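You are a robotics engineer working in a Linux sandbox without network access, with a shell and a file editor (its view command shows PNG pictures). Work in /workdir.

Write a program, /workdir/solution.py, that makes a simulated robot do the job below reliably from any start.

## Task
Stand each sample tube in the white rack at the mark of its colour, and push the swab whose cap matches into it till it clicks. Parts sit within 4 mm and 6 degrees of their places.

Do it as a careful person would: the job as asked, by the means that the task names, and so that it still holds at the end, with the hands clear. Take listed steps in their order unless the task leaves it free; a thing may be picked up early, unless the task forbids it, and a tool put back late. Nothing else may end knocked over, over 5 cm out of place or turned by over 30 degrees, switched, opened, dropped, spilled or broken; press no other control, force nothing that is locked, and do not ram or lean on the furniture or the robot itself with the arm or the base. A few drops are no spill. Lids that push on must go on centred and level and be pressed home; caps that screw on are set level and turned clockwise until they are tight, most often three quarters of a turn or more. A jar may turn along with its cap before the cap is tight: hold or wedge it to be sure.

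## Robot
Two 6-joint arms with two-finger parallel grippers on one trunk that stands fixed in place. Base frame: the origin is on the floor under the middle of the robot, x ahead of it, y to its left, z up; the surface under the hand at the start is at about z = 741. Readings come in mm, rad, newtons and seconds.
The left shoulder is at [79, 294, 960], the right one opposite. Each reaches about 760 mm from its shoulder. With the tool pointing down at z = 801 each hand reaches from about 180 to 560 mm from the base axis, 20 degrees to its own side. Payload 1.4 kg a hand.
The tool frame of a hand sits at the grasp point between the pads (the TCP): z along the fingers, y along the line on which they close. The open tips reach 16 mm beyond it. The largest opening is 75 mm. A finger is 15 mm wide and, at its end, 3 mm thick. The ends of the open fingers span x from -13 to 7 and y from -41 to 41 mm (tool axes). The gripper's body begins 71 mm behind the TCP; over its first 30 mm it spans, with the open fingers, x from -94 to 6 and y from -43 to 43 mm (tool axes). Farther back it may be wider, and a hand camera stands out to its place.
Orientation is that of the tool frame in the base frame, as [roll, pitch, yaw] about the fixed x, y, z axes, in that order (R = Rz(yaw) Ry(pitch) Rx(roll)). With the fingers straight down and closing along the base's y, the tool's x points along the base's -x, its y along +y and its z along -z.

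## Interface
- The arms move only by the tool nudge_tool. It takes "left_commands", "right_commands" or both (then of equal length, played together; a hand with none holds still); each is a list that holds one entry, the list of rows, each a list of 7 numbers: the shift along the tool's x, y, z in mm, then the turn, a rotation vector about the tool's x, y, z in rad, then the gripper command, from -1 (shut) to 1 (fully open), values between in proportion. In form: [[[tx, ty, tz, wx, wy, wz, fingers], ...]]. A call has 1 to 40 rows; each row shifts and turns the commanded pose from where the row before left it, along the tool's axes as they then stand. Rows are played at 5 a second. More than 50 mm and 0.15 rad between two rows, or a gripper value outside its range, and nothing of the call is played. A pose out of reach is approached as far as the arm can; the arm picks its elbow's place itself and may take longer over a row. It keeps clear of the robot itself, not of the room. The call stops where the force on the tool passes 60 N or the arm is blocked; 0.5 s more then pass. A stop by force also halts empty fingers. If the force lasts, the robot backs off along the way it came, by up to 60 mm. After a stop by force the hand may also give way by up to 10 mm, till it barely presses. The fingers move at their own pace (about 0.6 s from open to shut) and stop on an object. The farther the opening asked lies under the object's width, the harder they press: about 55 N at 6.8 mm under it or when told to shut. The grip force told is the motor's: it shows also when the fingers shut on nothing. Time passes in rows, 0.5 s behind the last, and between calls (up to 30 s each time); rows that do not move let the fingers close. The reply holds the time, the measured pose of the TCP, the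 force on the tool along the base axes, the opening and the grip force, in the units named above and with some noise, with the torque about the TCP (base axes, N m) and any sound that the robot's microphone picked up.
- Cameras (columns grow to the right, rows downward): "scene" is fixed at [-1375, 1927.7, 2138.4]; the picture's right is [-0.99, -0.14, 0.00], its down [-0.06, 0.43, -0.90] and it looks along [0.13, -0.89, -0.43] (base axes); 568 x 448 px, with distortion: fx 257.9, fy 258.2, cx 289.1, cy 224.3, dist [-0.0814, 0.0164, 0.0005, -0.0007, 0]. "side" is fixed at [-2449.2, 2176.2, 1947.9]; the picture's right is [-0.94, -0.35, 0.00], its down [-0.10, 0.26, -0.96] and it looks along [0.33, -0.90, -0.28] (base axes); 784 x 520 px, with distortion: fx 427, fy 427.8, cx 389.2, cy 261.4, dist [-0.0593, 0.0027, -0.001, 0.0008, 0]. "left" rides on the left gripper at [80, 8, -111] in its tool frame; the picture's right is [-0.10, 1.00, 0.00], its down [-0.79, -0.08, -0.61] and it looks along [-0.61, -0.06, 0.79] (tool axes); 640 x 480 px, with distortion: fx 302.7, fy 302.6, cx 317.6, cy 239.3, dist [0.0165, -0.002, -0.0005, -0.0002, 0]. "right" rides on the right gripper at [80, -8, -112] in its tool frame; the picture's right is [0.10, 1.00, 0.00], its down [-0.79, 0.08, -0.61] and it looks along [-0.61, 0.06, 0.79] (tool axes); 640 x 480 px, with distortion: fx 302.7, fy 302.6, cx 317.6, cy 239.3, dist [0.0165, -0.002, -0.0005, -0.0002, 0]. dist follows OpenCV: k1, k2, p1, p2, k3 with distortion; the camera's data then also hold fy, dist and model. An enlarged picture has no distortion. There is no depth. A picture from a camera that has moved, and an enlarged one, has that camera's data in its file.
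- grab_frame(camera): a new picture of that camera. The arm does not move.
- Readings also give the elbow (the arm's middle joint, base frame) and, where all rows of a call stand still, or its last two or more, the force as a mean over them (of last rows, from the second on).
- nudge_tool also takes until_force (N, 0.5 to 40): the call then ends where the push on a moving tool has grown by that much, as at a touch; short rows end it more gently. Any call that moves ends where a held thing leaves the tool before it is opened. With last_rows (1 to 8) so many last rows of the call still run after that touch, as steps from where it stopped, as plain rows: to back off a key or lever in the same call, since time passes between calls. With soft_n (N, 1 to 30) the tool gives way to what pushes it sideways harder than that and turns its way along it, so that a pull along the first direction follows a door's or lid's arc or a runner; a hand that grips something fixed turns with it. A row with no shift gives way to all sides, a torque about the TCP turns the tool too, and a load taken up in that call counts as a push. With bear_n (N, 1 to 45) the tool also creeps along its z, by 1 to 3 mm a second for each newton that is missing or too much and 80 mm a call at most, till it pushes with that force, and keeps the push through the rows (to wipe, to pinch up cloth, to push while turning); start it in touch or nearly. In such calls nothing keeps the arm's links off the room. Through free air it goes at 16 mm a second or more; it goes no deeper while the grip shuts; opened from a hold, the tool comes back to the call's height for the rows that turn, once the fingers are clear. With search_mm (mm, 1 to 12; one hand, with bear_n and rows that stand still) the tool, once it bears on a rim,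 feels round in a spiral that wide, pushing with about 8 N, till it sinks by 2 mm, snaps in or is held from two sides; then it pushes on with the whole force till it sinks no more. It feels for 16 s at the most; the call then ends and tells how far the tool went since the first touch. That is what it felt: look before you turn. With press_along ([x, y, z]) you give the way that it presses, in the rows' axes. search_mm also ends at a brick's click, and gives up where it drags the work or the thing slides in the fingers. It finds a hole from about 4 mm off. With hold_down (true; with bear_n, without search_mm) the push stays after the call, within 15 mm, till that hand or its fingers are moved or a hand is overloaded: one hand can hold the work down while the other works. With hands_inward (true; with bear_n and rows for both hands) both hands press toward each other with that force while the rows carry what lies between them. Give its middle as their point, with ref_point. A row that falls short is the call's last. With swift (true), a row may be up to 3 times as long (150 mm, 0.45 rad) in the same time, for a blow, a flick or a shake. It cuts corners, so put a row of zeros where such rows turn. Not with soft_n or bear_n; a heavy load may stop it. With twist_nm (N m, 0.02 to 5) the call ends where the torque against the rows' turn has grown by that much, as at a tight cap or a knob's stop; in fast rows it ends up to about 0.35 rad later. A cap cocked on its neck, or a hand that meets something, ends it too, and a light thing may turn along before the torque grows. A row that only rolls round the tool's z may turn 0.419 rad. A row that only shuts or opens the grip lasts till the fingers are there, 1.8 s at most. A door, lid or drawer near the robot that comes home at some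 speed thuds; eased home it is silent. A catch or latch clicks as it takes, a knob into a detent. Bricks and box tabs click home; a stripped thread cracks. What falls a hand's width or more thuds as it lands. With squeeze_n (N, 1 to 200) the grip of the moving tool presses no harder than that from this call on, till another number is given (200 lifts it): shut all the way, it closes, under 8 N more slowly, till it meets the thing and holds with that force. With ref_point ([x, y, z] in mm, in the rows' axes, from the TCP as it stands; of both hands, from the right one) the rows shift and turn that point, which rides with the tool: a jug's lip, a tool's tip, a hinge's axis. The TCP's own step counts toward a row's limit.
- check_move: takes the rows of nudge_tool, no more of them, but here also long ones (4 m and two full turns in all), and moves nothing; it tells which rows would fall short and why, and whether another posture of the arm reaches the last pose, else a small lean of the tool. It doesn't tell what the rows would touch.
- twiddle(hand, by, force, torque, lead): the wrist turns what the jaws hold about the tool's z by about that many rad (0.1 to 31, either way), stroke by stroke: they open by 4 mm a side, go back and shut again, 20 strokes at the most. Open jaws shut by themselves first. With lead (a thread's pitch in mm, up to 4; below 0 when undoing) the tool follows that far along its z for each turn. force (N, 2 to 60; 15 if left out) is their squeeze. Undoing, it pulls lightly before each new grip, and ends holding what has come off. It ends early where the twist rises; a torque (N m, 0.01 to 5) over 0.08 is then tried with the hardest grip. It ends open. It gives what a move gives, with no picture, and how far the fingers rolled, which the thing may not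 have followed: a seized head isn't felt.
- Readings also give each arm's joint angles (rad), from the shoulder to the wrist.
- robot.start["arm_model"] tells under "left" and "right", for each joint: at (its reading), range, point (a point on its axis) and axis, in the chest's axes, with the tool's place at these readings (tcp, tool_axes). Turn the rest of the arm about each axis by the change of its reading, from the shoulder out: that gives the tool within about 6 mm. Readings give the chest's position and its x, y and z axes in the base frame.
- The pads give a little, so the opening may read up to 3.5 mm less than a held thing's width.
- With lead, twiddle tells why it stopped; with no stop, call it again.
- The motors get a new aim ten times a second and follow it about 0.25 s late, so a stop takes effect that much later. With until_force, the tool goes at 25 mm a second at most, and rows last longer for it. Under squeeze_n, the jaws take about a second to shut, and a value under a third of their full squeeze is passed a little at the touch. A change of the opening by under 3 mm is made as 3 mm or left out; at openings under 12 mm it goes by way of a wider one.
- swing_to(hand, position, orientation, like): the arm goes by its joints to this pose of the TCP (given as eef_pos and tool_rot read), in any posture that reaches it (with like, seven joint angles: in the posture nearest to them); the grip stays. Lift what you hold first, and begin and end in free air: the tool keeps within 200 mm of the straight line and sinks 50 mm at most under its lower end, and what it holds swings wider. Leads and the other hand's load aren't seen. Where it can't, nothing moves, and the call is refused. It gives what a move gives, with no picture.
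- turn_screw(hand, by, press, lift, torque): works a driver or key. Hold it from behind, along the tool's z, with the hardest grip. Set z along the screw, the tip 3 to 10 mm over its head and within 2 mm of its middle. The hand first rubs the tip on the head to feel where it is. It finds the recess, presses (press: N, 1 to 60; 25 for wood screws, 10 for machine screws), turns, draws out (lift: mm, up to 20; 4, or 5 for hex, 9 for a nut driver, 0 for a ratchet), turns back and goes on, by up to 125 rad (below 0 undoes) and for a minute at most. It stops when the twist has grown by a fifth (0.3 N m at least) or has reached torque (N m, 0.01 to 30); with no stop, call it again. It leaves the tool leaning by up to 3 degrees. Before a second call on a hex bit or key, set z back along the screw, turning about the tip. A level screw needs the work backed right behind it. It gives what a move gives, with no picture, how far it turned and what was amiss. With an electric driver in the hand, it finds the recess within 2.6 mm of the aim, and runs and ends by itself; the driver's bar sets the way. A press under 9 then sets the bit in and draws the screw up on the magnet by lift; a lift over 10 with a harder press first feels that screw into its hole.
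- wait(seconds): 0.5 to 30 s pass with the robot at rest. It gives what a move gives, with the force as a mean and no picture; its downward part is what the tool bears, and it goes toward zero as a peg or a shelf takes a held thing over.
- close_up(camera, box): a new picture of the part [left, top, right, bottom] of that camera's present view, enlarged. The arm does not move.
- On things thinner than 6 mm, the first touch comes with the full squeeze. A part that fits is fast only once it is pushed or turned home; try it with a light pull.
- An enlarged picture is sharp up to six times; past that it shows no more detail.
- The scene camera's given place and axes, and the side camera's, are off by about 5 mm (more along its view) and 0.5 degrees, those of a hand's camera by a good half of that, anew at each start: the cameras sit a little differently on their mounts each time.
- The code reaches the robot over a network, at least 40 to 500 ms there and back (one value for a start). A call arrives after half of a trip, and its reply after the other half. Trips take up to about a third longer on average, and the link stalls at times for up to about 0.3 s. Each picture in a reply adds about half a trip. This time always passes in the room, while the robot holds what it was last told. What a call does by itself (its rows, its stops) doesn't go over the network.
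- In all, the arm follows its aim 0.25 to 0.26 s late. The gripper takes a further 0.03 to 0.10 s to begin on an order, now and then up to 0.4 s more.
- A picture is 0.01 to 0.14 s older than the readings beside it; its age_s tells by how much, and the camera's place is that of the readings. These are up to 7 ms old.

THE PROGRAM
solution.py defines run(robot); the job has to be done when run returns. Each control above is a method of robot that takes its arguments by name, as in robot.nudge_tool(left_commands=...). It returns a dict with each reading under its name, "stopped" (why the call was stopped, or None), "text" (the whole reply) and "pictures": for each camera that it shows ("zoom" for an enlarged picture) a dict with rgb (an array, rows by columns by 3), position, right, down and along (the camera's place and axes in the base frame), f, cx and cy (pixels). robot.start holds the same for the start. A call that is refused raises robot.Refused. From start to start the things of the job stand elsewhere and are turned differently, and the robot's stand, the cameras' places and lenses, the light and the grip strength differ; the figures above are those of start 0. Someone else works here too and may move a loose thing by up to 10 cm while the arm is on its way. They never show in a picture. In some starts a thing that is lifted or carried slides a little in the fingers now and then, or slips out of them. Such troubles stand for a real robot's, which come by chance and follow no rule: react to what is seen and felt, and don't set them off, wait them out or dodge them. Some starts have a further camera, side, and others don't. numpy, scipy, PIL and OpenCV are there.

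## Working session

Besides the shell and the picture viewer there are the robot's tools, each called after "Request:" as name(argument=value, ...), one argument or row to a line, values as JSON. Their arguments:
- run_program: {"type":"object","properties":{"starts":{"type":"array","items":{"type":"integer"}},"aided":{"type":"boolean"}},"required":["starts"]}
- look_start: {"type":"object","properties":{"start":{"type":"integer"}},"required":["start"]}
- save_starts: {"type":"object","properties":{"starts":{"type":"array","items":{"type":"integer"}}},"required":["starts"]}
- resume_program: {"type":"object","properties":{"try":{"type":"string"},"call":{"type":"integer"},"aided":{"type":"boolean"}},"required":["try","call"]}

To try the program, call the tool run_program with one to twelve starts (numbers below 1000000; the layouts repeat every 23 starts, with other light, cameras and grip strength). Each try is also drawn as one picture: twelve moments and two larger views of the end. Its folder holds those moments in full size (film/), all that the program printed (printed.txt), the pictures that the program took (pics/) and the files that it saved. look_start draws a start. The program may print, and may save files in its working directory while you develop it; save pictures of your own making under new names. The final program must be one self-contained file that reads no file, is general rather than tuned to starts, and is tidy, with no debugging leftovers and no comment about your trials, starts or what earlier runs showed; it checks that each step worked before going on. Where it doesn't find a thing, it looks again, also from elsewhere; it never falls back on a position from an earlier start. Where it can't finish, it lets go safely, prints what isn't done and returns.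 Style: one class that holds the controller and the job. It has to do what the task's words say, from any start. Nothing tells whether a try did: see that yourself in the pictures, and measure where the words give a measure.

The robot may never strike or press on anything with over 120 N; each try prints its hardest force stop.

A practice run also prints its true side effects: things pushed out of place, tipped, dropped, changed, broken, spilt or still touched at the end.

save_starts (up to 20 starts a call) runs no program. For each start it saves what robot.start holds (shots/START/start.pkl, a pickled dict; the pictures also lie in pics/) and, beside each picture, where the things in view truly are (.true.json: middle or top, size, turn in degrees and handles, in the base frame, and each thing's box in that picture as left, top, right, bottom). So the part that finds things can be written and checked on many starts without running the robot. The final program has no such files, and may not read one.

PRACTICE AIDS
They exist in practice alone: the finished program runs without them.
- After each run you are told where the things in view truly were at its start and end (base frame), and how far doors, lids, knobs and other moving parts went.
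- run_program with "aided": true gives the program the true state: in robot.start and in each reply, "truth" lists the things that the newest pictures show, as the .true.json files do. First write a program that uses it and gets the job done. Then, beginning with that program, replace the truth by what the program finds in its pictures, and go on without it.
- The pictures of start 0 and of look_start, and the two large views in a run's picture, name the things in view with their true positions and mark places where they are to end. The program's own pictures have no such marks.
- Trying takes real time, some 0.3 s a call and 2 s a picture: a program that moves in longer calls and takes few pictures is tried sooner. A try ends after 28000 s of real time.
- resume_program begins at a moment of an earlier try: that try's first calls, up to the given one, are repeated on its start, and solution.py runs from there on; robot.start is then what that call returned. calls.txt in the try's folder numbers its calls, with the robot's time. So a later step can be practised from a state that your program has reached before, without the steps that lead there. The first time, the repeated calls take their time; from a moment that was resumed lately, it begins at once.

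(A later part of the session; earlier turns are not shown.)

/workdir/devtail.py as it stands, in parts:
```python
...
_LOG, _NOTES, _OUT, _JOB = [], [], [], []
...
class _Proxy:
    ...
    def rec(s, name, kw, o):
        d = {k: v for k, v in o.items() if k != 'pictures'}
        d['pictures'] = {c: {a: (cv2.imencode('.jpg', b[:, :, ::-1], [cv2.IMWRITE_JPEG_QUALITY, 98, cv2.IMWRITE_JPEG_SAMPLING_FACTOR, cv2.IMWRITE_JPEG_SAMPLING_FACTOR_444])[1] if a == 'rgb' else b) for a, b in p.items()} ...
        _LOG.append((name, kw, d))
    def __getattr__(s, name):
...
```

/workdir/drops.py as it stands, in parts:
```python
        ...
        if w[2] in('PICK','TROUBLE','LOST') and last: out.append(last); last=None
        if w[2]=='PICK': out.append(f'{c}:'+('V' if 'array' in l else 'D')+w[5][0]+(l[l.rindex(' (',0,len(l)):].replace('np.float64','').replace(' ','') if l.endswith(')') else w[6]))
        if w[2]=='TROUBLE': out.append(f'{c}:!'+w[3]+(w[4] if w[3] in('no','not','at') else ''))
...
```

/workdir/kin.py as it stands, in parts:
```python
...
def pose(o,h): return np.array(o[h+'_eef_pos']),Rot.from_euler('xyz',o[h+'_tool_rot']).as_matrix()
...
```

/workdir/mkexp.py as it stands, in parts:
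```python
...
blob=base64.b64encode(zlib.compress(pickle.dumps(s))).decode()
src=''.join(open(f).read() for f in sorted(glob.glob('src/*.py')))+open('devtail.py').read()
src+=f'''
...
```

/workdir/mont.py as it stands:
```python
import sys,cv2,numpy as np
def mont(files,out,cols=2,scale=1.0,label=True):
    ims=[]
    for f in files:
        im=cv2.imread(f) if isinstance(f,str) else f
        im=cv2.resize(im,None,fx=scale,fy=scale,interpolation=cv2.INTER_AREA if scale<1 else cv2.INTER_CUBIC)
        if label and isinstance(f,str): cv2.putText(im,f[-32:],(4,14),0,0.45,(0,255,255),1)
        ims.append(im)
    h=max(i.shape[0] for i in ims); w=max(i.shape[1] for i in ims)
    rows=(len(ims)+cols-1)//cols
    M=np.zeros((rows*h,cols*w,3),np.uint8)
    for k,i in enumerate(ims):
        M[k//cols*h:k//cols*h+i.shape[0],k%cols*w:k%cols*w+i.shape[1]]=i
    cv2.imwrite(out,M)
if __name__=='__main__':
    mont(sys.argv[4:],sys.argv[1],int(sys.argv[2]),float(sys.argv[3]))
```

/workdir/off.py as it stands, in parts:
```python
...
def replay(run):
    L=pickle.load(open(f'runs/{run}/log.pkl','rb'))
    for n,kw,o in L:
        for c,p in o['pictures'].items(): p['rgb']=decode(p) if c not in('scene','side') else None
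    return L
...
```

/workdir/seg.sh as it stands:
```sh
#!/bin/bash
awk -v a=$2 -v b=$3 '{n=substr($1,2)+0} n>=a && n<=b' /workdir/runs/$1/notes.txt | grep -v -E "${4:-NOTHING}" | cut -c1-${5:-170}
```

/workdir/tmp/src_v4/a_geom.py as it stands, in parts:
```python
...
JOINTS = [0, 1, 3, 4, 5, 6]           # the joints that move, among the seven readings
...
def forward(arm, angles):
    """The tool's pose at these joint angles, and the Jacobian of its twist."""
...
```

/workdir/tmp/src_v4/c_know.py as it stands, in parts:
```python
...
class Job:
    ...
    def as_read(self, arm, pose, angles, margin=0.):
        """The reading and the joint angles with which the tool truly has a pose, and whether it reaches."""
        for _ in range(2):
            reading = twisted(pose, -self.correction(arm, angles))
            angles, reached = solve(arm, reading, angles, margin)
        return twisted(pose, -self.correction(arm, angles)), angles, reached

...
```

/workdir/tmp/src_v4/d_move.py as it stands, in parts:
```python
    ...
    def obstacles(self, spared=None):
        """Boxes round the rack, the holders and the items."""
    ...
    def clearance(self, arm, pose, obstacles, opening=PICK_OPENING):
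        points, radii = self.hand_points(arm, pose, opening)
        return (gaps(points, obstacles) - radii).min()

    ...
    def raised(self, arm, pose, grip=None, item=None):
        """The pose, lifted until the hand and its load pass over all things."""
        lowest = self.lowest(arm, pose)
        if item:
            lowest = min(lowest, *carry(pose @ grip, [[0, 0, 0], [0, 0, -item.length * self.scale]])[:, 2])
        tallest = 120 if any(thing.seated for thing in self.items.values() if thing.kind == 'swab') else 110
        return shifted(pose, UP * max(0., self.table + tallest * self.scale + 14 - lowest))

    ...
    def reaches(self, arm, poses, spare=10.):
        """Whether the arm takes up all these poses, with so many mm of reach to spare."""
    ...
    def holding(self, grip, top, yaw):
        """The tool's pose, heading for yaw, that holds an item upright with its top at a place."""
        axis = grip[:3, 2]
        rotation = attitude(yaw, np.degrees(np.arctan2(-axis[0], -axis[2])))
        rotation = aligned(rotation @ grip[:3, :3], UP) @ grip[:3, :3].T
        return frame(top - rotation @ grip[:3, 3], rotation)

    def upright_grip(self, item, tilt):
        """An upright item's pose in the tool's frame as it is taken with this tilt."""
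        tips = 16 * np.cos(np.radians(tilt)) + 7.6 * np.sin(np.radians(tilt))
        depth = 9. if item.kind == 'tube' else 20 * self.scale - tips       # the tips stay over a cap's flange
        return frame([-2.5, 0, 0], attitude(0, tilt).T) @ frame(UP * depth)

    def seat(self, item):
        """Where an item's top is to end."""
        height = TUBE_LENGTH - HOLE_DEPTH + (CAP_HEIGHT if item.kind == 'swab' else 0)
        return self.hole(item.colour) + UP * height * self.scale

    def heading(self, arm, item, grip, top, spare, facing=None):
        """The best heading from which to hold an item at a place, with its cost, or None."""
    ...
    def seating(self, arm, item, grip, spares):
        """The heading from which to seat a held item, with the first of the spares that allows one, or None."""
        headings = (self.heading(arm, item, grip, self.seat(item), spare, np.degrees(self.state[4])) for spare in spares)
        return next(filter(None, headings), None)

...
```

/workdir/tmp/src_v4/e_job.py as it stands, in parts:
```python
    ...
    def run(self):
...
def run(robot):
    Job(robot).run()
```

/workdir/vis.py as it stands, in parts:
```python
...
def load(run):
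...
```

```bash
cd /workdir && grep -E "store|survey" runs/020_start102/notes.txt | cut -c1-170; ./seg.sh 020_start102 125 165 'settle|store' 200; echo; ./seg.sh 020_start99 236 305 'NOTHING' 200
```

```text
[13 20s] survey left [False, True, True] [  0.98 429.54  93.08 775.11   0.08] 0.011454246383247742 [ 2.42  0.79 -1.04]
[24 39s] survey right [False, True, True] [  0.98 436.    96.35 772.15   0.09] 0.005665393620692915 [-1.12  0.75 -6.58]
[24 39s] store red tube 32 (array([382.54, 309.99, 827.3 ]), array([-0.02, -0.01,  1.  ])) 3
[24 39s] store yellow tube 8 (array([ 520.33, -173.23,  824.67]), array([-0.01, -0.01,  1.  ])) 5
[24 39s] store green tube 36 (array([419.98, 331.41, 825.74]), array([ 0., -0.,  1.])) 3
[24 39s] store blue tube 13 (array([312.24, 268.58, 826.98]), array([ 0., -0.,  1.])) 1
[24 39s] store purple tube 29 (array([348.15, 289.35, 826.82]), array([-0., -0.,  1.])) 4
[24 39s] store red swab 22 (array([ 377.12, -127.52,  841.83]), array([ 0., -0.,  1.])) 3
[24 39s] store yellow swab 28 (array([ 495.97, -144.28,  840.8 ]), array([-0., -0.,  1.])) 1
[24 39s] store green swab 12 (array([ 417.91, -129.26,  842.06]), array([-0.01, -0.  ,  1.  ])) 2
[24 39s] store blue swab 33 (array([ 334.7 , -117.94,  840.43]), array([-0.01, -0.01,  1.  ])) 3
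[24 39s] store purple swab 22 (array([ 458.46, -140.02,  842.6 ]), array([-0.01, -0.  ,  1.  ])) 3
[148 213s] store yellow tube 0 False 0
[151 217s] store yellow tube 0 False 0
[154 221s] store yellow tube 0 False 0
[157 225s] store yellow tube 12 (array([277.2 , 249.07, 826.6 ]), array([-0., -0.,  1.])) 1
[160 228s] store yellow tube 12 (array([278.12, 249.93, 826.41]), array([ 0., -0.,  1.])) 1
[126 191s] sight green tube 41 0.87 [-0.09  0.32  0.09] [436.29  98.16 826.18] [-0.52  0.35]
[137 191s] PICK yellow tube right 31 False 22 
[142 204s] sight yellow tube 8 0.17 [-0.34  4.18 -2.51] [ 519.99 -169.05  822.16] [-1.37 -2.12]
[142 204s] TROUBLE not there yellow tube
[159 226s] reply ["right hand out of reach, approached as far as the arm can: row 6 (row 6: the arm would meet the robot's body; short by 11.0 mm and 0.035 rad)"] None
[162 228s] PICK yellow tube left 25 False -2 

[238 416s] sight red swab 31 0.97 [2.17 3.93 0.69] [ 371.12 -271.19  842.39] [ 0.37 -0.85]
[238 416s] settle 0 [  2.95   4.47 -13.98] [ 0.13 -0.27  0.54]
[239 418s] settle 1 [-0.34 -0.2   0.11] [ 0.14 -0.26 -0.14]
[241 421s] sight red swab 30 0.94 [-0.09  1.37  0.41] [ 371.04 -269.82  842.8 ] [ 0.47 -0.38]
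[241 421s] settle 0 [-1.95  0.73 -2.06] [ 0.13 -0.09 -0.2 ]
[242 423s] settle 1 [ 1.24 -0.2   0.56] [ 0.03 -0.15 -0.24]
[243 425s] settle 2 [ 0.14 -0.13 -0.84] [ 0.03 -0.15 -0.24]
[246 432s] grip red swab 44 0.98 1 [-2.46  0.2  -1.61] lean [24.75 -0.04] w 15.4
[250 440s] grip red swab 42 0.93 1 [-2.3   0.27 -1.82] lean [24.63  0.12] w 15.4
[250 440s] sight red tube 38 0.81 [-0.09  0.38  0.63] [473.28  49.35 829.54] [-0.26 -0.08]
[250 440s] settle 0 [12.78  0.54  4.  ] [ 0.59 -0.56 -0.72]
[251 442s] settle 1 [-1.65  0.91 -1.82] [-0.04  0.09  0.46]
[252 442s] grip red swab 43 0.96 1 [-2.3   0.21 -1.89] lean [24.79 -0.05] w 15.4
[252 442s] sight red tube 39 0.83 [0.17 0.36 0.29] [473.17  49.08 829.02] [-0.24 -0.02]
[252 442s] over 30 [-28.85  -2.74  14.66] [0.17 0.36 0.29]
[252 442s] settle 0 [28.85  2.74 -8.66] [-0.19 -0.08  0.48]
[253 442s] reply ["right hand out of reach, approached as far as the arm can: row 3 (row 3: the arm can't take that pose from this posture; short by 6.0 mm and 0.0 rad)"] None
[254 444s] grip red swab 45 1.0 1 [-2.3   0.22 -1.89] lean [24.79  0.01] w 15.4
[254 444s] sight red tube 38 0.81 [-0.21  6.66  1.34] [472.96  55.74 830.36] [-0.4  0. ]
[254 444s] over 0 [ 1.31 -4.34 14.28] [-0.04  7.02  1.63]
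[254 444s] settle 0 [-1.31  4.34 -8.28] [-1.2   1.31  1.15]
[255 444s] reply ["right hand out of reach, approached as far as the arm can: row 1 (row 1: the arm can't take that pose from this posture; short by 7.0 mm and 0.035 rad)"] None
[256 446s] grip red swab 45 1.0 1 [-2.26  0.23 -1.92] lean [24.75  0.02] w 15.4
[256 446s] sight red tube 37 0.79 [0.06 0.76 0.48] [473.02  56.49 830.84] [-0.27  0.02]
[256 446s] over 0 [-1.56 -6.45 13.4 ] [0.02 7.78 2.12]
[256 446s] settle 0 [ 1.56  6.45 -7.4 ] [-0.81  0.97  1.05]
[257 446s] reply ["right hand out of reach, approached as far as the arm can: row 1 (row 1: the arm can't take that pose from this posture; short by 9.0 mm and 0.017 rad)"] None
[258 448s] grip red swab 46 1.0 1 [-2.18  0.22 -2.04] lean [24.73  0.02] w 15.4
[258 448s] sight red tube 37 0.79 [-1.31 -0.55 -0.52] [471.7   55.94 830.32] [-0.31  0.16]
[258 448s] over 0 [-0.3  -5.97 14.03] [-1.29  7.23  1.6 ]
[259 451s] dip [ -5.27 -10.64 -18.62] [6.3, 5.9, 1.5]
[262 455s] grip red swab 21 0.95 1 [-2.35  0.33 -1.66] lean [25.09  0.33] w 15.4
[262 455s] sight red tube 39 0.83 [ 2.71 -2.95  0.86] [476.09  45.85 829.72] [ 1.94 -2.7 ]
[262 455s] settle 0 [  7.64 -10.74  -7.91] [0. 0. 0.]
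[263 458s] settle 1 [ 4.13 -5.3  -6.52] [-1.21 -0.54  0.27]
[264 460s] settle 2 [ 2.83 -4.87 -4.48] [-1.2  -0.45 -0.76]
[265 461s] settle 3 [-2.95 -3.96 -3.03] [-2.04  0.51 -0.83]
[266 463s] settle 4 [-11.85  -5.18  -1.13] [-1.62  2.6   0.33]
[267 465s] settle 5 [-11.32  -4.94  -0.85] [-1.09  2.35  0.56]
[270 470s] grip red swab 18 0.9 5 [-9.47  0.09  4.41] lean [48.55 -0.83] w 15.4
[270 470s] sight red tube 15 0.32 [-4.59 -7.28  2.77] [471.5   38.57 832.49] [ 1.17 -1.74]
[270 470s] plug [14.23  3.81  6.39] [20.42 -0.02] [-0.2, 1.1, 22.4]
[270 470s] TROUBLE plug
[272 473s] grip red swab 18 0.9 5 [-9.96 -0.1   4.77] lean [51.16 -1.37] w 15.4
[272 473s] sight red tube 41 0.87 [-5.15 -4.77 -2.66] [470.94  41.08 827.06] [ 2.11 -3.31]
[273 473s] reply ['right hand out of reach, approached as far as the arm can: row 12 (row 12: joint 4 at its end (1 is at the shoulder); short by 8.0 mm and 0.0 rad)'] None
[273 476s] TROUBLE finish red swab True
[274 476s] grip red swab 44 1.0 1 [-9.79 -0.07  4.46] lean [50.44 -1.39] w 15.4
[278 482s] grip red swab 41 0.93 1 [-9.4  -0.13  3.79] lean [50.19 -1.41] w 15.4
[278 482s] sight red tube 34 0.72 [-0.34  0.35  0.07] [474.56  50.35 829.3 ] [-0.08 -0.36]
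[278 482s] settle 0 [107.18  14.5    0.03] [ 0.85 -1.17 -1.13]
[279 487s] settle 1 [0.72 1.63 1.1 ] [-0.04  0.35  1.06]
[280 487s] grip red swab 44 1.0 1 [-9.74 -0.11  4.24] lean [50.78 -1.36] w 15.4
[280 487s] sight red tube 35 0.85 [ 1.02 -1.9  -0.17] [475.58  48.45 829.13] [-0.18 -0.28]
[280 487s] over 30 [-31.59  -2.19  11.08] [ 0.68 -1.55 -0.1 ]
[280 487s] settle 0 [31.59  2.19 -5.08] [-0.   -0.12  1.08]
[281 490s] settle 1 [ 0.31 -1.33  1.62] [-0.24 -0.14  0.23]
[282 492s] settle 2 [1.45 0.82 3.21] [ 0.06 -0.36  0.3 ]
[283 494s] settle 3 [-1.87 -0.48 -2.48] [-0.21 -0.09  0.28]
[284 496s] settle 4 [-0.87  0.37  0.34] [-0.17 -0.22  0.15]
[285 496s] grip red swab 41 0.93 1 [-9.42 -0.02  3.8 ] lean [50.18 -1.19] w 15.4
[285 496s] sight red tube 21 0.88 [-0.08 -0.36  0.48] [475.5   48.09 829.61] [ 0.25 -0.41]
[285 496s] over 0 [ 1.6  -0.08  5.22] [ 0.6  -1.9   0.38]
[285 496s] settle 0 [-1.6   0.08  0.78] [-0.07  0.42  0.14]
[286 498s] settle 1 [1.14 0.98 1.68] [0.2  0.1  0.18]
[287 500s] settle 2 [-1.6  -1.38 -3.03] [-0.11  0.55  0.21]
[288 502s] settle 3 [0.66 0.71 1.24] [0.16 0.26 0.12]
[289 504s] settle 4 [ 0.18 -1.2  -0.31] [-0.07  0.31  0.04]
[290 505s] settle 5 [ 0.27 -0.76  0.17] [0.01 0.32 0.06]
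[291 505s] grip red swab 41 0.93 1 [-9.35 -0.    3.68] lean [50.12 -1.12] w 15.2
[291 505s] sight red tube 22 0.92 [-1.39  1.53 -0.18] [474.11  49.62 829.42] [ 0.52 -0.31]
[291 505s] over 0 [ 1.11 -0.87  6.04] [-0.79 -0.37  0.2 ]
[291 505s] settle 0 [-1.11  0.87 -0.04] [0.07 0.38 0.06]
[292 508s] settle 1 [-0.02  0.41  0.16] [0.14 0.34 0.04]
[293 508s] grip red swab 41 0.93 1 [-9.37 -0.01  3.7 ] lean [50.15 -1.11] w 15.2
[293 508s] sight red tube 22 0.88 [-0.63  0.75  0.07] [473.48  50.37 829.49] [ 0.38 -0.42]
[293 508s] over 0 [ 0.64 -1.18  5.77] [-1.42  0.37  0.26]
[294 511s] dip [ 2.22 -1.02 -9.5 ] [-0.6, -0.1, 2.6]
[297 515s] grip red swab 20 1.0 1 [-9.69 -0.01  4.18] lean [51.27 -0.85] w 15.2
[297 515s] sight red tube 45 0.96 [-0.56  0.17  0.07] [474.59  50.35 828.58] [ 0.08 -0.06]
[297 515s] settle 0 [ 0.79  1.07 -2.1 ] [0. 0. 0.]
[298 518s] settle 1 [0.42 0.   0.8 ] [ 0.11  0.06 -0.11]
[300 520s] grip red swab 20 1.0 1 [-9.73 -0.    4.16] lean [51.41 -0.8 ] w 15.2
[300 520s] sight red tube 44 0.94 [ 4.35  2.55 -0.14] [479.74  52.64 828.3 ] [3.27 1.9 ]
[300 520s] plug [-1.2   0.44  8.53] [-0.14  0.17] [-4.0, -1.4, 9.7]
[300 520s] TROUBLE plug
[302 523s] grip red swab 20 1.0 1 [-9.79  0.03  4.16] lean [51.36 -0.72] w 15.2
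[302 523s] sight red tube 41 0.87 [-0.56 -1.12  0.17] [474.86  48.86 828.07] [ 0.4  -0.52]
[302 523s] settle 0 [-0.34 -3.27  3.81] [0. 0. 0.]
[303 526s] settle 1 [ 0.38  1.19 -4.55] [-0.11 -0.06  0.21]
[304 528s] settle 2 [ 0.79  0.59 -2.34] [-0.1  -0.24  0.11]
[305 529s] settle 3 [ 0.7   0.02 -1.64] [ 0.04 -0.28  0.17]
```

```bash
cd /workdir && cat > t36.py <<'E'
import pickle,sys,numpy as np
np.set_printoptions(precision=2,suppress=True,linewidth=200)
L=pickle.load(open(f'runs/{sys.argv[1]}/log.pkl','rb'))
h=sys.argv[2]
print(np.array(L[0][2]['arm_model'][h]['range']).T)
for i in range(int(sys.argv[3]),int(sys.argv[4])):
    n,kw,d=L[i]
    if n=='nudge_tool':
        rows=np.array(kw.get(h+'_commands',[[[0]*7]])[0])
        print(i,round(d['time_s'],1),len(rows),np.array(d[h+'_eef_pos']),np.array(d[h+'_joint angles']),np.array(d[h+'_ft_force']),[l for l in d['text'].split('\n') if 'reach' in l or 'stopped' in l])
    else: print(i,n)
E
python t36.py 020_start99 right 246 262; grep "PICK red swab" runs/020_start99/notes.txt; cat fake.py
```

```text
[[-2.58 -1.54  0.    0.03 -1.54  0.03 -2.06]
 [ 3.02  2.06  0.    3.05  1.54  3.11  2.06]]
246 close_up
247 check_move
248 434.7 1 [ 379.  -272.1  967. ] [ 0.06 -0.07  0.    1.96  0.79  1.53  0.04] [-0.3  0.9 -1.8] []
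249 439.6 20 [443.   44.6 940.7] [0.75 0.83 0.   0.81 1.15 1.78 0.67] [6.7 6.7 1.8] []
250 close_up
251 442.2 6 [456.5  42.8 946.8] [0.73 0.88 0.   0.71 1.19 1.78 0.67] [4.9 5.5 2.5] []
252 close_up
253 444.2 7 [484.6  45.8 948.2] [0.7  1.1  0.   0.29 1.35 1.78 0.65] [-1.3 -1.6  0.8] ["right hand out of reach, approached as far as the arm can: row 3 (row 3: the arm can't take that pose from this posture; short by 6.0 mm and 0.0 rad)"]
254 close_up
255 445.9 5 [482.4  45.2 947.7] [0.7  1.09 0.   0.29 1.36 1.78 0.65] [0.6 0.  1.3] ["right hand out of reach, approached as far as the arm can: row 1 (row 1: the arm can't take that pose from this posture; short by 7.0 mm and 0.035 rad)"]
256 close_up
257 447.5 5 [482.4  45.2 947.7] [0.7  1.09 0.   0.29 1.36 1.78 0.65] [-0.2 -0.8  0.8] ["right hand out of reach, approached as far as the arm can: row 1 (row 1: the arm can't take that pose from this posture; short by 9.0 mm and 0.017 rad)"]
258 close_up
259 450.7 9 [479.4  42.3 914.7] [0.7  0.98 0.   0.66 1.14 1.78 0.65] [6.3 5.9 1.5] []
260 close_up
261 455.1 15 [479.1  55.1 875.8] [0.72 1.01 0.   0.74 1.03 1.77 0.65] [-7.1 -6.4  0.5] []
[235 409s] PICK red swab right 25 False 19 
exec(open('off.py').read())
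def jobfrom(run,tubes_in=False):
    """a job with the calibration state of a logged run, read from its notes"""
    L=pickle.load(open(f'runs/{run}/log.pkl','rb')); N=pickle.load(open(f'runs/{run}/notes.pkl','rb'))
    job=Job(SimpleNamespace(start=L[0][2],check_move=lambda **k:dict(text=''))); job.arms[0].parked=job.arms[1].parked=True; n=N[-1]
    job.state[:5]=n['scale'],*n['rack'][:3,3],np.arctan2(n['rack'][1,0],n['rack'][0,0]); job.order=n['order']
    import re
    for l in [l for l in open(f'runs/{run}/notes.txt') if ' store ' in l][:10]:
        w=l.split(); it=job.items[w[4],w[3]]; m=re.search(r'array\((\[.*?\])',l)
        if m and int(w[5])>4: it.pose=frame(eval(m.group(1))); it.holder=it.pose[:2,3]
    if tubes_in:
        for it in job.items.values():
            if it.kind=='tube': it.pose=frame(job.seat(it)); it.seated=True
    return job
```

```bash
cd /workdir && cat t31.py; cat off.py; cat t27.py; cat stats.py
```

```text
exec(open('off.py').read())
class Fake:
    Refused=Exception
    def __init__(s,L): s.L=L; s.i=0; s.start=L[0][2]
    def __getattr__(s,name):
        def call(**kw):
            s.i+=1; assert s.L[s.i][0]==name,(s.i,name); return s.L[s.i][2]
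        return call
L=replay('015_start92'); job=Job(Fake(L)); VV=[]
ol=job.look
job.look=lambda *a:(VV.append(ol(*a)),VV[-1])[1]
job.survey(); s=job.scale; print(s,len(VV))
def ortho(v,F,z,xr,yr,k=2.5):
    y,x=np.meshgrid(np.arange(*yr,1/k),np.arange(*xr,1/k))
    u=pixels(job.place(v),carry(F,s*np.stack([x,y,0*x+z],-1)))
    im=cv2.remap(np.uint8(v.image[:,:,::-1]),np.float32(u),None,cv2.INTER_CUBIC)
    for t in range(-200,200,20):
        cv2.putText(im,str(t),(int((t-yr[0])*k)-12,12),0,.35,(0,255,255),1); cv2.putText(im,str(t),(0,int((t-xr[0])*k)+4),0,.35,(0,255,255),1)
        for q in range(-200,200,20): cv2.circle(im,(int((t-yr[0])*k),int((q-xr[0])*k)),1,(0,255,255),-1)
    return im
P=np.array([i.pose[:3,3] for i in job.items.values() if i.kind=='swab']); c=P.mean(0); d=np.linalg.svd(P-c)[2][0]
F=frame([*c[:2],job.table],turn(UP*np.arctan2(-d[0],d[1])))
cv2.imwrite('tmp/s.png',np.vstack([np.hstack([ortho(VV[0],job.rack,0,(-50,50),(-140,140)),ortho(VV[-1],job.rack,0,(-50,50),(-140,140))]),np.hstack([ortho(VV[-3],F,85,(-50,50),(-140,140)),ortho(VV[-3],F,5,(-50,50),(-140,140))])]))
import pickle, sys, time
from mont import mont
import glob
exec(compile(''.join(open(f).read() for f in sorted(glob.glob('src/*.py'))),'all.py','exec'))
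np.set_printoptions(precision=2, suppress=True, linewidth=170)
def readpose(o,h): return frame(o[h+'_eef_pos'],Rotation.from_euler('xyz',o[h+'_tool_rot']).as_matrix())
def campose(pic): return frame(pic['position'],Rotation.from_matrix(np.transpose([pic['right'],pic['down'],pic['along']])).as_matrix())
def decode(pic):
    rgb=pic['rgb']
    return cv2.imdecode(rgb,1)[:,:,::-1] if rgb.ndim<3 else rgb
def loadv(run):
    L=pickle.load(open(f'runs/{run}/log.pkl','rb')); out=[]; last=None; mount={}
    for i,(n,kw,o) in enumerate(L):
        if 'left_eef_pos' in o: last=o
        for c,pic in o['pictures'].items():
            if c in('scene','side'): continue
            h=kw.get('camera',c)
            if i==0: mount[h]=inverse(readpose(o,h))@campose(pic); f0=pic['f']
            v=SimpleNamespace(image=np.float32(decode(pic)),focal=np.array([pic['f'],pic.get('fy',pic['f'])]),centre=np.array([pic['cx'],pic['cy']]),dist=np.array(pic.get('dist',np.zeros(5)),float),
               camera=campose(pic),zoom=max(1,pic['f']/f0) if c=='zoom' else 1,opening=last[h+'_gripper_width'],masked=True,hand=h,call=i,o=last)
            v.tool=v.camera@inverse(mount[h]); out.append(v)
    return L,out
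def draw(v,outline,scale,pose,im=None,col=(255,255,0),k=1):
    if im is None: im=cv2.resize(np.uint8(v.image[:,:,::-1]),None,fx=k,fy=k,interpolation=cv2.INTER_CUBIC)
    e=outline(carry(inverse(pose),v.camera[:3,3])/scale); P=carry(pose,scale*e[:,:3])
    for u,ok in zip(pixels(v,P),in_sight(v,P)):
        cv2.circle(im,tuple(np.round(((u+.5)*k-.5)*16).astype(int).tolist()),16,col if ok else (0,0,255),-1,cv2.LINE_AA,4)
    return im
def build(*parts):
    exec(''.join(open(f'src/{p}.py').read() for p in parts),globals())
def replay(run):
    L=pickle.load(open(f'runs/{run}/log.pkl','rb'))
    for n,kw,o in L:
        for c,p in o['pictures'].items(): p['rgb']=decode(p) if c not in('scene','side') else None
    return L
def note(*a,**k): pass
import sys,glob,re,numpy as np
np.set_printoptions(precision=1,suppress=True)
def vecs(l): return [np.array([float(x) for x in m.replace(',',' ').split()]) for m in re.findall(r'\[([-\d\., ]+)\]',l)]
for d in sorted(glob.glob(f'runs/{sys.argv[1]}*')):
    P=[];I=[];p=None
    for l in open(d+'/notes.txt'):
        w=l.split()
        if w[2] in('PICK','PRESS'):
            if p is not None: P.append(p); p=None
            a=np.radians(float(w[-1])); R=np.array([[np.cos(a),np.sin(a)],[-np.sin(a),np.cos(a)]])
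        if w[2]=='plug': v=vecs(l); p=np.r_[R@v[0][:2],v[0][2],R@v[1]]
        if w[2]=='in': v=vecs(l); I.append(np.r_[R@v[0][:2],v[0][2]])
    P=np.array(P); print(d[-2:],'plug fwd',P[:,0],'z',P[:,2],'lean',P[:,3],'| tube',np.mean(I,0))
import sys,glob,re,numpy as np
def vecs(l): return [np.array([float(x) for x in m.replace(',',' ').split()]) for m in re.findall(r'\[([-\d\., ]+)\]',l)]
for d in sorted(sum((glob.glob(f'runs/{a}*') for a in sys.argv[1:]),[])):
    T=open(d+'/notes.txt').read().split('\n'); tilts=[]; F=[]; low=[]; slides=[]; last=None; moved=[]; heard=[]; first=False; bad=0; dips=[]
    for l in T:
        w=l.split()
        if len(w)<3: continue
        c=w[0][1:]
        if w[2]=='PICK': tilts.append(w[5][0]+w[6]); last=None; first=True
        if w[2]=='p' and w[-1]=='True': F.append(w[3])
        if w[2]=='settle' and w[3]=='5': bad+=1
        if w[2]=='dip': dips.append(round(float(np.hypot(*vecs(l)[0][:2])),1))
        if w[2]=='grip':
            v=vecs(l); g=np.r_[v[0],v[1][0]]
            if float(w[6])<0.62: low.append(f'g{c}:{w[6]}')
            if last is not None and (np.linalg.norm((g-last)[:3])>3.5 or abs(g-last)[3]>5): slides.append(f'{c}:{np.linalg.norm((g-last)[:3]):.0f}mm/{(g-last)[3]:.0f}d')
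            last=g
        if w[2]=='sight':
            if 0<float(w[6])<0.55: low.append(f's{c}:{w[6]}')
            if first and np.linalg.norm(vecs(l)[0])>9: moved.append(f'{c}:{np.linalg.norm(vecs(l)[0]):.0f}')
            first=False
        if w[2]=='reply' and 'snap' not in l and 'as much as was asked' not in l: heard.append(l[:110])
    ev=[int(l.split()[5]) for l in T if ' store ' in l][:10]
    print(d[5:],' '.join(tilts),'| F',','.join(F),'| ev',min(ev,default=0),'| dip',max(dips,default=0),'| unsettled',bad)
    for k,v in (('low',low),('slide',slides),('moved',moved),('reply',heard)):
        if v: print('    ',k,len(v),*v[:8])
```

```bash
cd /workdir && python stats.py 020 | cut -c1-260; python t27.py 020; cat > rp.py <<'E'
exec(open('off.py').read())
class Stop(BaseException): pass
class Fake:
    Refused=KeyError
    def __init__(s,L,upto): s.L=L; s.i=0; s.start=L[0][2]; s.upto=upto
    def check_move(s,**kw):
        if s.L[s.i+1][0]=='check_move': s.i+=1; return s.L[s.i][2]
        return dict(text='')
    def __getattr__(s,name):
        def call(**kw):
            if s.i>=s.upto: raise Stop
            while s.L[s.i+1][0]=='check_move' or (name!='nudge_tool' and s.L[s.i+1][0]=='nudge_tool'):
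                s.i+=1
                if s.L[s.i][0]=='nudge_tool': s.job.reply=s.L[s.i][2]
            if name=='nudge_tool' and s.L[s.i+1][0]!=name: return s.job.reply
            s.i+=1; return s.L[s.i][2]
        return call
def upto(run,call):
    f=Fake(replay(run),call); f.job=job=Job(f)
    try: job.run()
    except Stop: pass
    return job,f
E
cat > t37.py <<'E'
exec(open('rp.py').read())
job,f=upto('020_start99',247); arm=job.arms[1]; it=arm.held; print(f.i,it and it.name, job.state[:5], job.state[arm.errors])
print(job.seating(arm,it,arm.grip,[15]),job.seating(arm,it,arm.grip,[22]))
for yaw in (5,12,19,26,41):
    p=job.raised(arm,job.holding(arm.grip,job.seat(it),yaw),arm.grip,it)
    r,a,ok=job.as_read(arm,p,arm.zero); print(yaw,p[:3,3],r[:3,3],a,ok,max([s for s in range(-20,60) if job.reaches(arm,[p],s)]))
for i in (249,251,253):
    d=f.L[i][2]; print(forward(arm,np.array(d['right_joint angles'])[JOINTS])[0][:3,3],d['right_eef_pos'])
E
python t37.py
```

```text
020_start100 l25 l37 l43 l31 l37 r37 l49 r43 r31 r49 | F 20,40,35,30,35 | ev 16 | dip 2.0 | unsettled 4
     slide 3 81:4mm/-3d 137:4mm/-3d 155:4mm/-3d
     moved 1 163:12
020_start101 l25 l25 l25 l25 l25 r25 l25 l25 r25 r31 | F 15,5,10,5,5 | ev 0 | dip 1.9 | unsettled 3
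     low 1 s299:0.53
     slide 1 301:4mm/-1d
     moved 2 79:10 332:9
020_start102 l25 l25 l25 l25 r31 l25 r25 l31 r37 r25 r37 | F 5,5,5,5 | ev 8 | dip 2.5 | unsettled 1
     low 1 s142:0.17
     slide 2 213:4mm/-0d 215:4mm/1d
     reply 1 [159 226s] reply ["right hand out of reach, approached as far as the arm can: row 6 (row 6: the arm would meet
020_start103 l25 l25 l31 l25 l25 r25 r25 r25 r25 r25 | F 25,30,20,35,30 | ev 14 | dip 1.3 | unsettled 4
     slide 1 46:11mm/-1d
020_start57 l25 l25 l31 l25 l25 r25 r25 r25 r25 r25 | F 10,5,10 | ev 5 | dip 1.2 | unsettled 3
     reply 1 [233 352s] reply ['heard: thud', 'stopped in row 19 (right hand): the held thing left the tool; the commanded 
020_start69 l25 l25 l25 l25 l25 r18 r37 r25 r25 r31 | F 5,5,5 | ev 13 | dip 0.9 | unsettled 0
     slide 1 299:5mm/-1d
020_start95 r31 r31 r25 l25 r43 r31 r25 r31 r37 r49 | F 5,20,10,15,10 | ev 21 | dip 1.7 | unsettled 1
     low 1 s38:0.47
     moved 2 182:12 215:11
020_start96 l25 l25 l31 l25 l25 r31 r49 r37 r25 r43 | F 5,5,10,10,5 | ev 8 | dip 3.4 | unsettled 1
     moved 2 61:10 139:13
020_start97 l25 l31 l37 l25 l25 r25 r37 r25 r25 r25 | F 15,20,15,15,20 | ev 37 | dip 1.7 | unsettled 2
     low 1 s337:0.53
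020_start98 l25 l37 l43 l25 l31 r25 r37 r25 r25 r31 | F 20,20,25,15,35 | ev 24 | dip 1.8 | unsettled 4
020_start99 l25 l31 l37 l25 l31 r25 r25 r25 r25 r25 | F 20,5,5,15,15 | ev 18 | dip 11.9 | unsettled 4
     low 1 s270:0.32
     slide 1 270:9mm/23d
     moved 2 101:10 136:11
     reply 4 [253 442s] reply ["right hand out of reach, approached as far as the arm can: row 3 (row 3: the arm can't take [255 444s] reply ["right hand out of reach, approached as far as the arm can: row 1 (row 1: the arm can't take [257 446s] reply ["right 
00 plug fwd [2.4 0.2 1.8 1.3 2.6] z [0.5 0.7 0.8 0.9 1.2] lean [-3.2  0.4 -3.7 -3.1 -3.4] | tube [ -0.4   0.1 -26.1]
01 plug fwd [ 0.7  2.5  1.1  1.3 -0.6] z [ 1.9 -0.4 -0.3  0.8  3.5] lean [-1.4 -1.1  0.  -2.5 -1.5] | tube [  0.1   0.8 -32.5]
02 plug fwd [0.8 2.5 0.9 3.2 0.6] z [ 0.9 -1.8  1.  -1.6  1.6] lean [-0.4 -0.9 -0.2  0.6 -2.1] | tube [ -0.3  -0.1 -33. ]
03 plug fwd [1.6 1.5 0.7 2.2 2. ] z [-0.1  0.4  0.7 -1.  -0.7] lean [-1.2 -1.9 -1.  -0.7 -1.5] | tube [ -0.6   0.  -27. ]
57 plug fwd [1.5 0.7 2.8 3.4] z [-1.1  0.3 -0.6 -1.5] lean [-0.9 -0.7 -2.5 -1.9] | tube [ -0.   -0.2 -31.4]
69 plug fwd [0.4 2.1 0.6 2.9 0.1] z [-0.2  0.2  0.1 -2.1  1.4] lean [-1.  -0.2  3.7 -0.5 -0.3] | tube [ -0.9   0.5 -33.6]
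95 plug fwd [ 2.7  1.9  2.1  1.2 -2.9] z [-0.1 -0.2  0.2  1.1  2.4] lean [-1.7 -0.6 -0.7 -1.3 -0.5] | tube [  0.1   0.2 -33.9]
96 plug fwd [0.6 1.8 0.1 2.7 2.5] z [ 1.8  0.8  2.8 -0.7  0.6] lean [-4.4 -1.3 -0.6 -0.5 -5.2] | tube [ -0.6   0.2 -34.5]
97 plug fwd [ 2.1 -0.6  0.4  1.4 -0.5] z [-0.7  1.5  1.8 -0.3  3.5] lean [-1.6  0.  -3.4 -0.8 -0.8] | tube [ -0.9   0.  -36.7]
98 plug fwd [ 1.2  2.   1.2  1.5 -0.4] z [0.2 2.8 0.4 0.2 0.9] lean [-0.9  1.  -2.  -2.6  1.7] | tube [ -0.6   0.2 -33.8]
99 plug fwd [2.3 0.5 1.7 3.1 0.5] z [-0.9  0.9 -0.3 -0.9  1.6] lean [-2.8 -0.3 -1.5 -1.6 -1.7] | tube [ -0.4   0.2 -32.7]
A move was refused: 'right'
Not done: the green tube is not in its place.
Not done: the red swab is not in its place.
Not done: the yellow swab is not in its place.
Not done: the green swab is not in its place.
Not done: the blue swab is not in its place.
Not done: the purple swab is not in its place.
180 None [  0.98 465.34 -38.08 774.73  -0.09] [ 0.02  0.01 -0.    0.02  0.04 -0.03 -1.19  1.18  0.55 -0.01 -0.01  0.    2.85 -0.24 -1.8   0.   -0.   -0.    0.49 -0.39 -0.46 -0.   -0.   -0.  ]Traceback (most recent call last):
  File "/workdir/t37.py", line 3, in <module>
    print(job.seating(arm,it,arm.grip,[15]),job.seating(arm,it,arm.grip,[22]))
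          ~~~~~~~~~~~^^^^^^^^^^^^^^^^^^^^^^
  File "all.py", line 820, in seating
  File "all.py", line 819, in <genexpr>
  File "all.py", line 803, in seat
AttributeError: 'NoneType' object has no attribute 'kind'
```

```bash
cd /workdir && python - <<'E'
s=open('devtail.py').read()
s=s.replace("        _LOG.append((name, kw, d))","        if _JOB: d['job'] = _pickle.dumps({k: v for k, v in vars(_JOB[0]).items() if k not in ('robot', 'reply')})\n        _LOG.append((name, kw, d))")
open('devtail.py','w').write(s)
E
cat > t37.py <<'E'
exec(open('rp.py').read())
job,f=upto('020_start99',60); arm=job.arms[1]; it=job.items['swab','red']; grip=job.upright_grip(it,25)
print(job.seating(arm,it,grip,[15]),job.seating(arm,it,grip,[22]),job.seating(arm,it,grip,[8]))
for yaw in (5,12,19,26,41):
    p=job.raised(arm,job.holding(grip,job.seat(it),yaw),grip,it)
    r,a,ok=job.as_read(arm,p,arm.zero); print(yaw,p[:3,3],r[:3,3],a,ok,max([s for s in range(-20,60) if job.reaches(arm,[p],s)]))
for i in (249,251,253):
    d=f.L[i][2]; print(forward(arm,np.array(d['right_joint angles'])[JOINTS])[0][:3,3],d['right_eef_pos'])
for tilt in (25,31,37,43):
    g=job.upright_grip(it,tilt)
    print(tilt,[(job.heading(arm,it,g,it.pose[:3,3],s),job.seating(arm,it,g,[s])) for s in (22,8)])
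E
python t37.py | sed 's/np.float64//g' | cut -c1-250
```

```text
None None None
5 [471.18  46.28 954.52] [482.24  46.71 958.1 ] [0.7  1.16 0.12 1.47 1.78 0.62] False -10
12 [471.22  46.01 954.52] [482.12  46.7  958.34] [0.7  1.14 0.15 1.42 1.73 0.5 ] False -5
19 [471.29  45.74 954.52] [481.97  46.72 958.53] [0.69 1.1  0.24 1.36 1.68 0.38] False -2
26 [471.4   45.49 954.52] [481.78  46.74 958.68] [0.69 1.06 0.33 1.31 1.63 0.26] True 0
41 [471.72  44.99 954.52] [481.34  46.7  959.01] [0.67 1.01 0.42 1.25 1.51 0.01] True 2
[443.11  44.14 939.86] [443.0, 44.6, 940.7]
[456.15  42.67 947.09] [456.5, 42.8, 946.8]
[484.63  45.7  948.23] [484.6, 45.8, 948.2]
25 [(None, None), (None, None)]
31 [(None, ((18.98123527105824), (3.7267138773616018))), (None, ((4.981235271058239), (3.973286122638398)))]
37 [(None, ((4.981235271058239), (3.973286122638398))), (None, ((4.981235271058239), (3.973286122638398)))]
43 [(None, ((4.981235271058239), (3.973286122638398))), (None, ((4.981235271058239), (3.973286122638398)))]
```

```bash
cd /workdir && cat > t37.py <<'E'
exec(open('rp.py').read())
job,f=upto('020_start99',60); arm=job.arms[1]; it=job.items['swab','red']; job.items['swab','blue'].pose=None
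for i in range(200,237):
    if f.L[i][0]=='check_move': print(i,list(f.L[i][1]),f.L[i][2]['text'][:200])
print([i.pose[:3,3] for i in job.items.values() if i.pose is not None and i.kind=='swab'])
ob=job.obstacles(it)
for tilt in (25,31,37):
    g=job.upright_grip(it,tilt)
    for yaw in range(-60,70,20):
        low=job.holding(g,it.pose[:3,3],yaw)
        print(tilt,yaw,round(job.clearance(arm,low,ob),1),job.reaches(arm,[job.raised(arm,low,g,it),low],22),end=' | ')
    print()
E
python t37.py | sed 's/np.float64//g' | cut -c1-250
```

```text
213 ['right_commands'] every row is in reach
234 ['right_commands'] every row is in reach
235 ['right_commands'] every row is in reach
[array([ 369.07, -275.15,  841.58]), array([ 473.34, -345.14,  841.76]), array([ 402.53, -297.88,  841.67]), array([ 436.59, -320.8 ,  841.45])]
25 -60 3.5 True | 25 -40 3.9 True | 25 -20 3.7 True | 25 0 3.5 True | 25 20 3.5 True | 25 40 3.5 True | 25 60 3.5 True | 
31 -60 3.5 True | 31 -40 3.8 True | 31 -20 3.6 True | 31 0 3.5 True | 31 20 3.5 True | 31 40 3.5 True | 31 60 3.5 True | 
37 -60 3.4 True | 37 -40 3.7 True | 37 -20 3.4 True | 37 0 3.4 True | 37 20 3.4 True | 37 40 3.4 True | 37 60 3.4 True | 
```

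```bash
cd /workdir && cat > t38.py <<'E'
import sys,glob,re,numpy as np
np.set_printoptions(precision=1,suppress=True)
def vecs(l): return [np.array([float(x) for x in m.replace(',',' ').split()]) for m in re.findall(r'\[([-\d\., ]+)\]',l)]
n=0
for d in sorted(sum((glob.glob(f'runs/{a}*') for a in sys.argv[1:]),[])):
    T=open(d+'/notes.txt').read().split('\n')
    for i,l in enumerate(T):
        w=l.split()
        if len(w)<3: continue
        if w[2]=='PICK':
            try: a=np.radians(float(w[-1]))
            except: a=0
            R=np.array([[np.cos(a),np.sin(a)],[-np.sin(a),np.cos(a)]]); tilt=w[5][0]+w[6]
        if w[2]=='plug':
            n+=1
            if 'TROUBLE plug' in T[i+1]:
                v=vecs(l); s=vecs(T[i-1]); print(d[5:],w[0],tilt,'miss',R@v[0][:2],v[0][2],'lean',R@v[1],'F',v[2][2],'tube moved',R@s[0][:2],'tilt',R@s[-1][:2])
print(n)
E
python t38.py 015 019 020
```

```text
015_start77 [228 l49 miss [ 6.1 -1.1] 0.07 lean [-6.   0.5] F 3.2 tube moved [ 1.1 -0.1] tilt [ 1.3 -0.3]
015_start93 [212 r31 miss [ 1.6 -2.1] 8.23 lean [-0.8  0.6] F 12.0 tube moved [2.4 1. ] tilt [1.7 1. ]
015_start93 [218 r31 miss [1.7 2.1] 8.48 lean [-0.7  0.5] F 12.5 tube moved [ 2.9 -0.9] tilt [ 1.7 -0.7]
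015_start94 [188 r25 miss [-0.   2.7] 9.52 lean [-0.7 -0. ] F 15.9 tube moved [4.4 1.2] tilt [3.2 0.9]
019_start78 [399 r25 miss [-2.1 -0.7] 4.08 lean [-3.8 -2. ] F 1.0 tube moved [0.4 0.3] tilt [-0.1  0.3]
019_start78 [403 r25 miss [-0.5  0.1] 5.58 lean [-0.9 -0.8] F 1.7 tube moved [-0.2 -0.2] tilt [-0.2  0. ]
019_start92 [477 r31 miss [-2.  -0.6] 4.35 lean [-7.5 -1.6] F 2.2 tube moved [2.1 0.8] tilt [0.7 0.7]
020_start100 [300 l49 miss [-1.6  0.7] 8.3 lean [0.9 0.4] F 13.7 tube moved [ 4.8 -1.4] tilt [ 3.9 -1.3]
020_start101 [358 r31 miss [-0.2 -0.4] 5.04 lean [-0.2 -0.2] F 1.4 tube moved [ 0.2 -0.5] tilt [ 0.2 -0.1]
020_start102 [233 r25 miss [-0.8 -0.1] 7.7 lean [-1.7 -0. ] F 11.0 tube moved [1.4 1.5] tilt [0.9 0.7]
020_start69 [266 r25 miss [ 0.2 -1.6] 8.7 lean [1.4 0.3] F 14.3 tube moved [3.2 2.2] tilt [2.6 1.7]
020_start69 [350 r31 miss [0.4 0.2] 4.79 lean [-1.6 -0.9] F 2.3 tube moved [ 1.2 -0.4] tilt [1.1 0.3]
020_start99 [270 r25 miss [14.7 -1. ] 6.39 lean [19.3 -6.7] F 22.4 tube moved [-6.7 -5.4] tilt [ 0.5 -2. ]
020_start99 [300 r25 miss [-1.   0.8] 8.53 lean [-0.1  0.2] F 9.7 tube moved [4.9 1. ] tilt [3.7 0.7]
157
```

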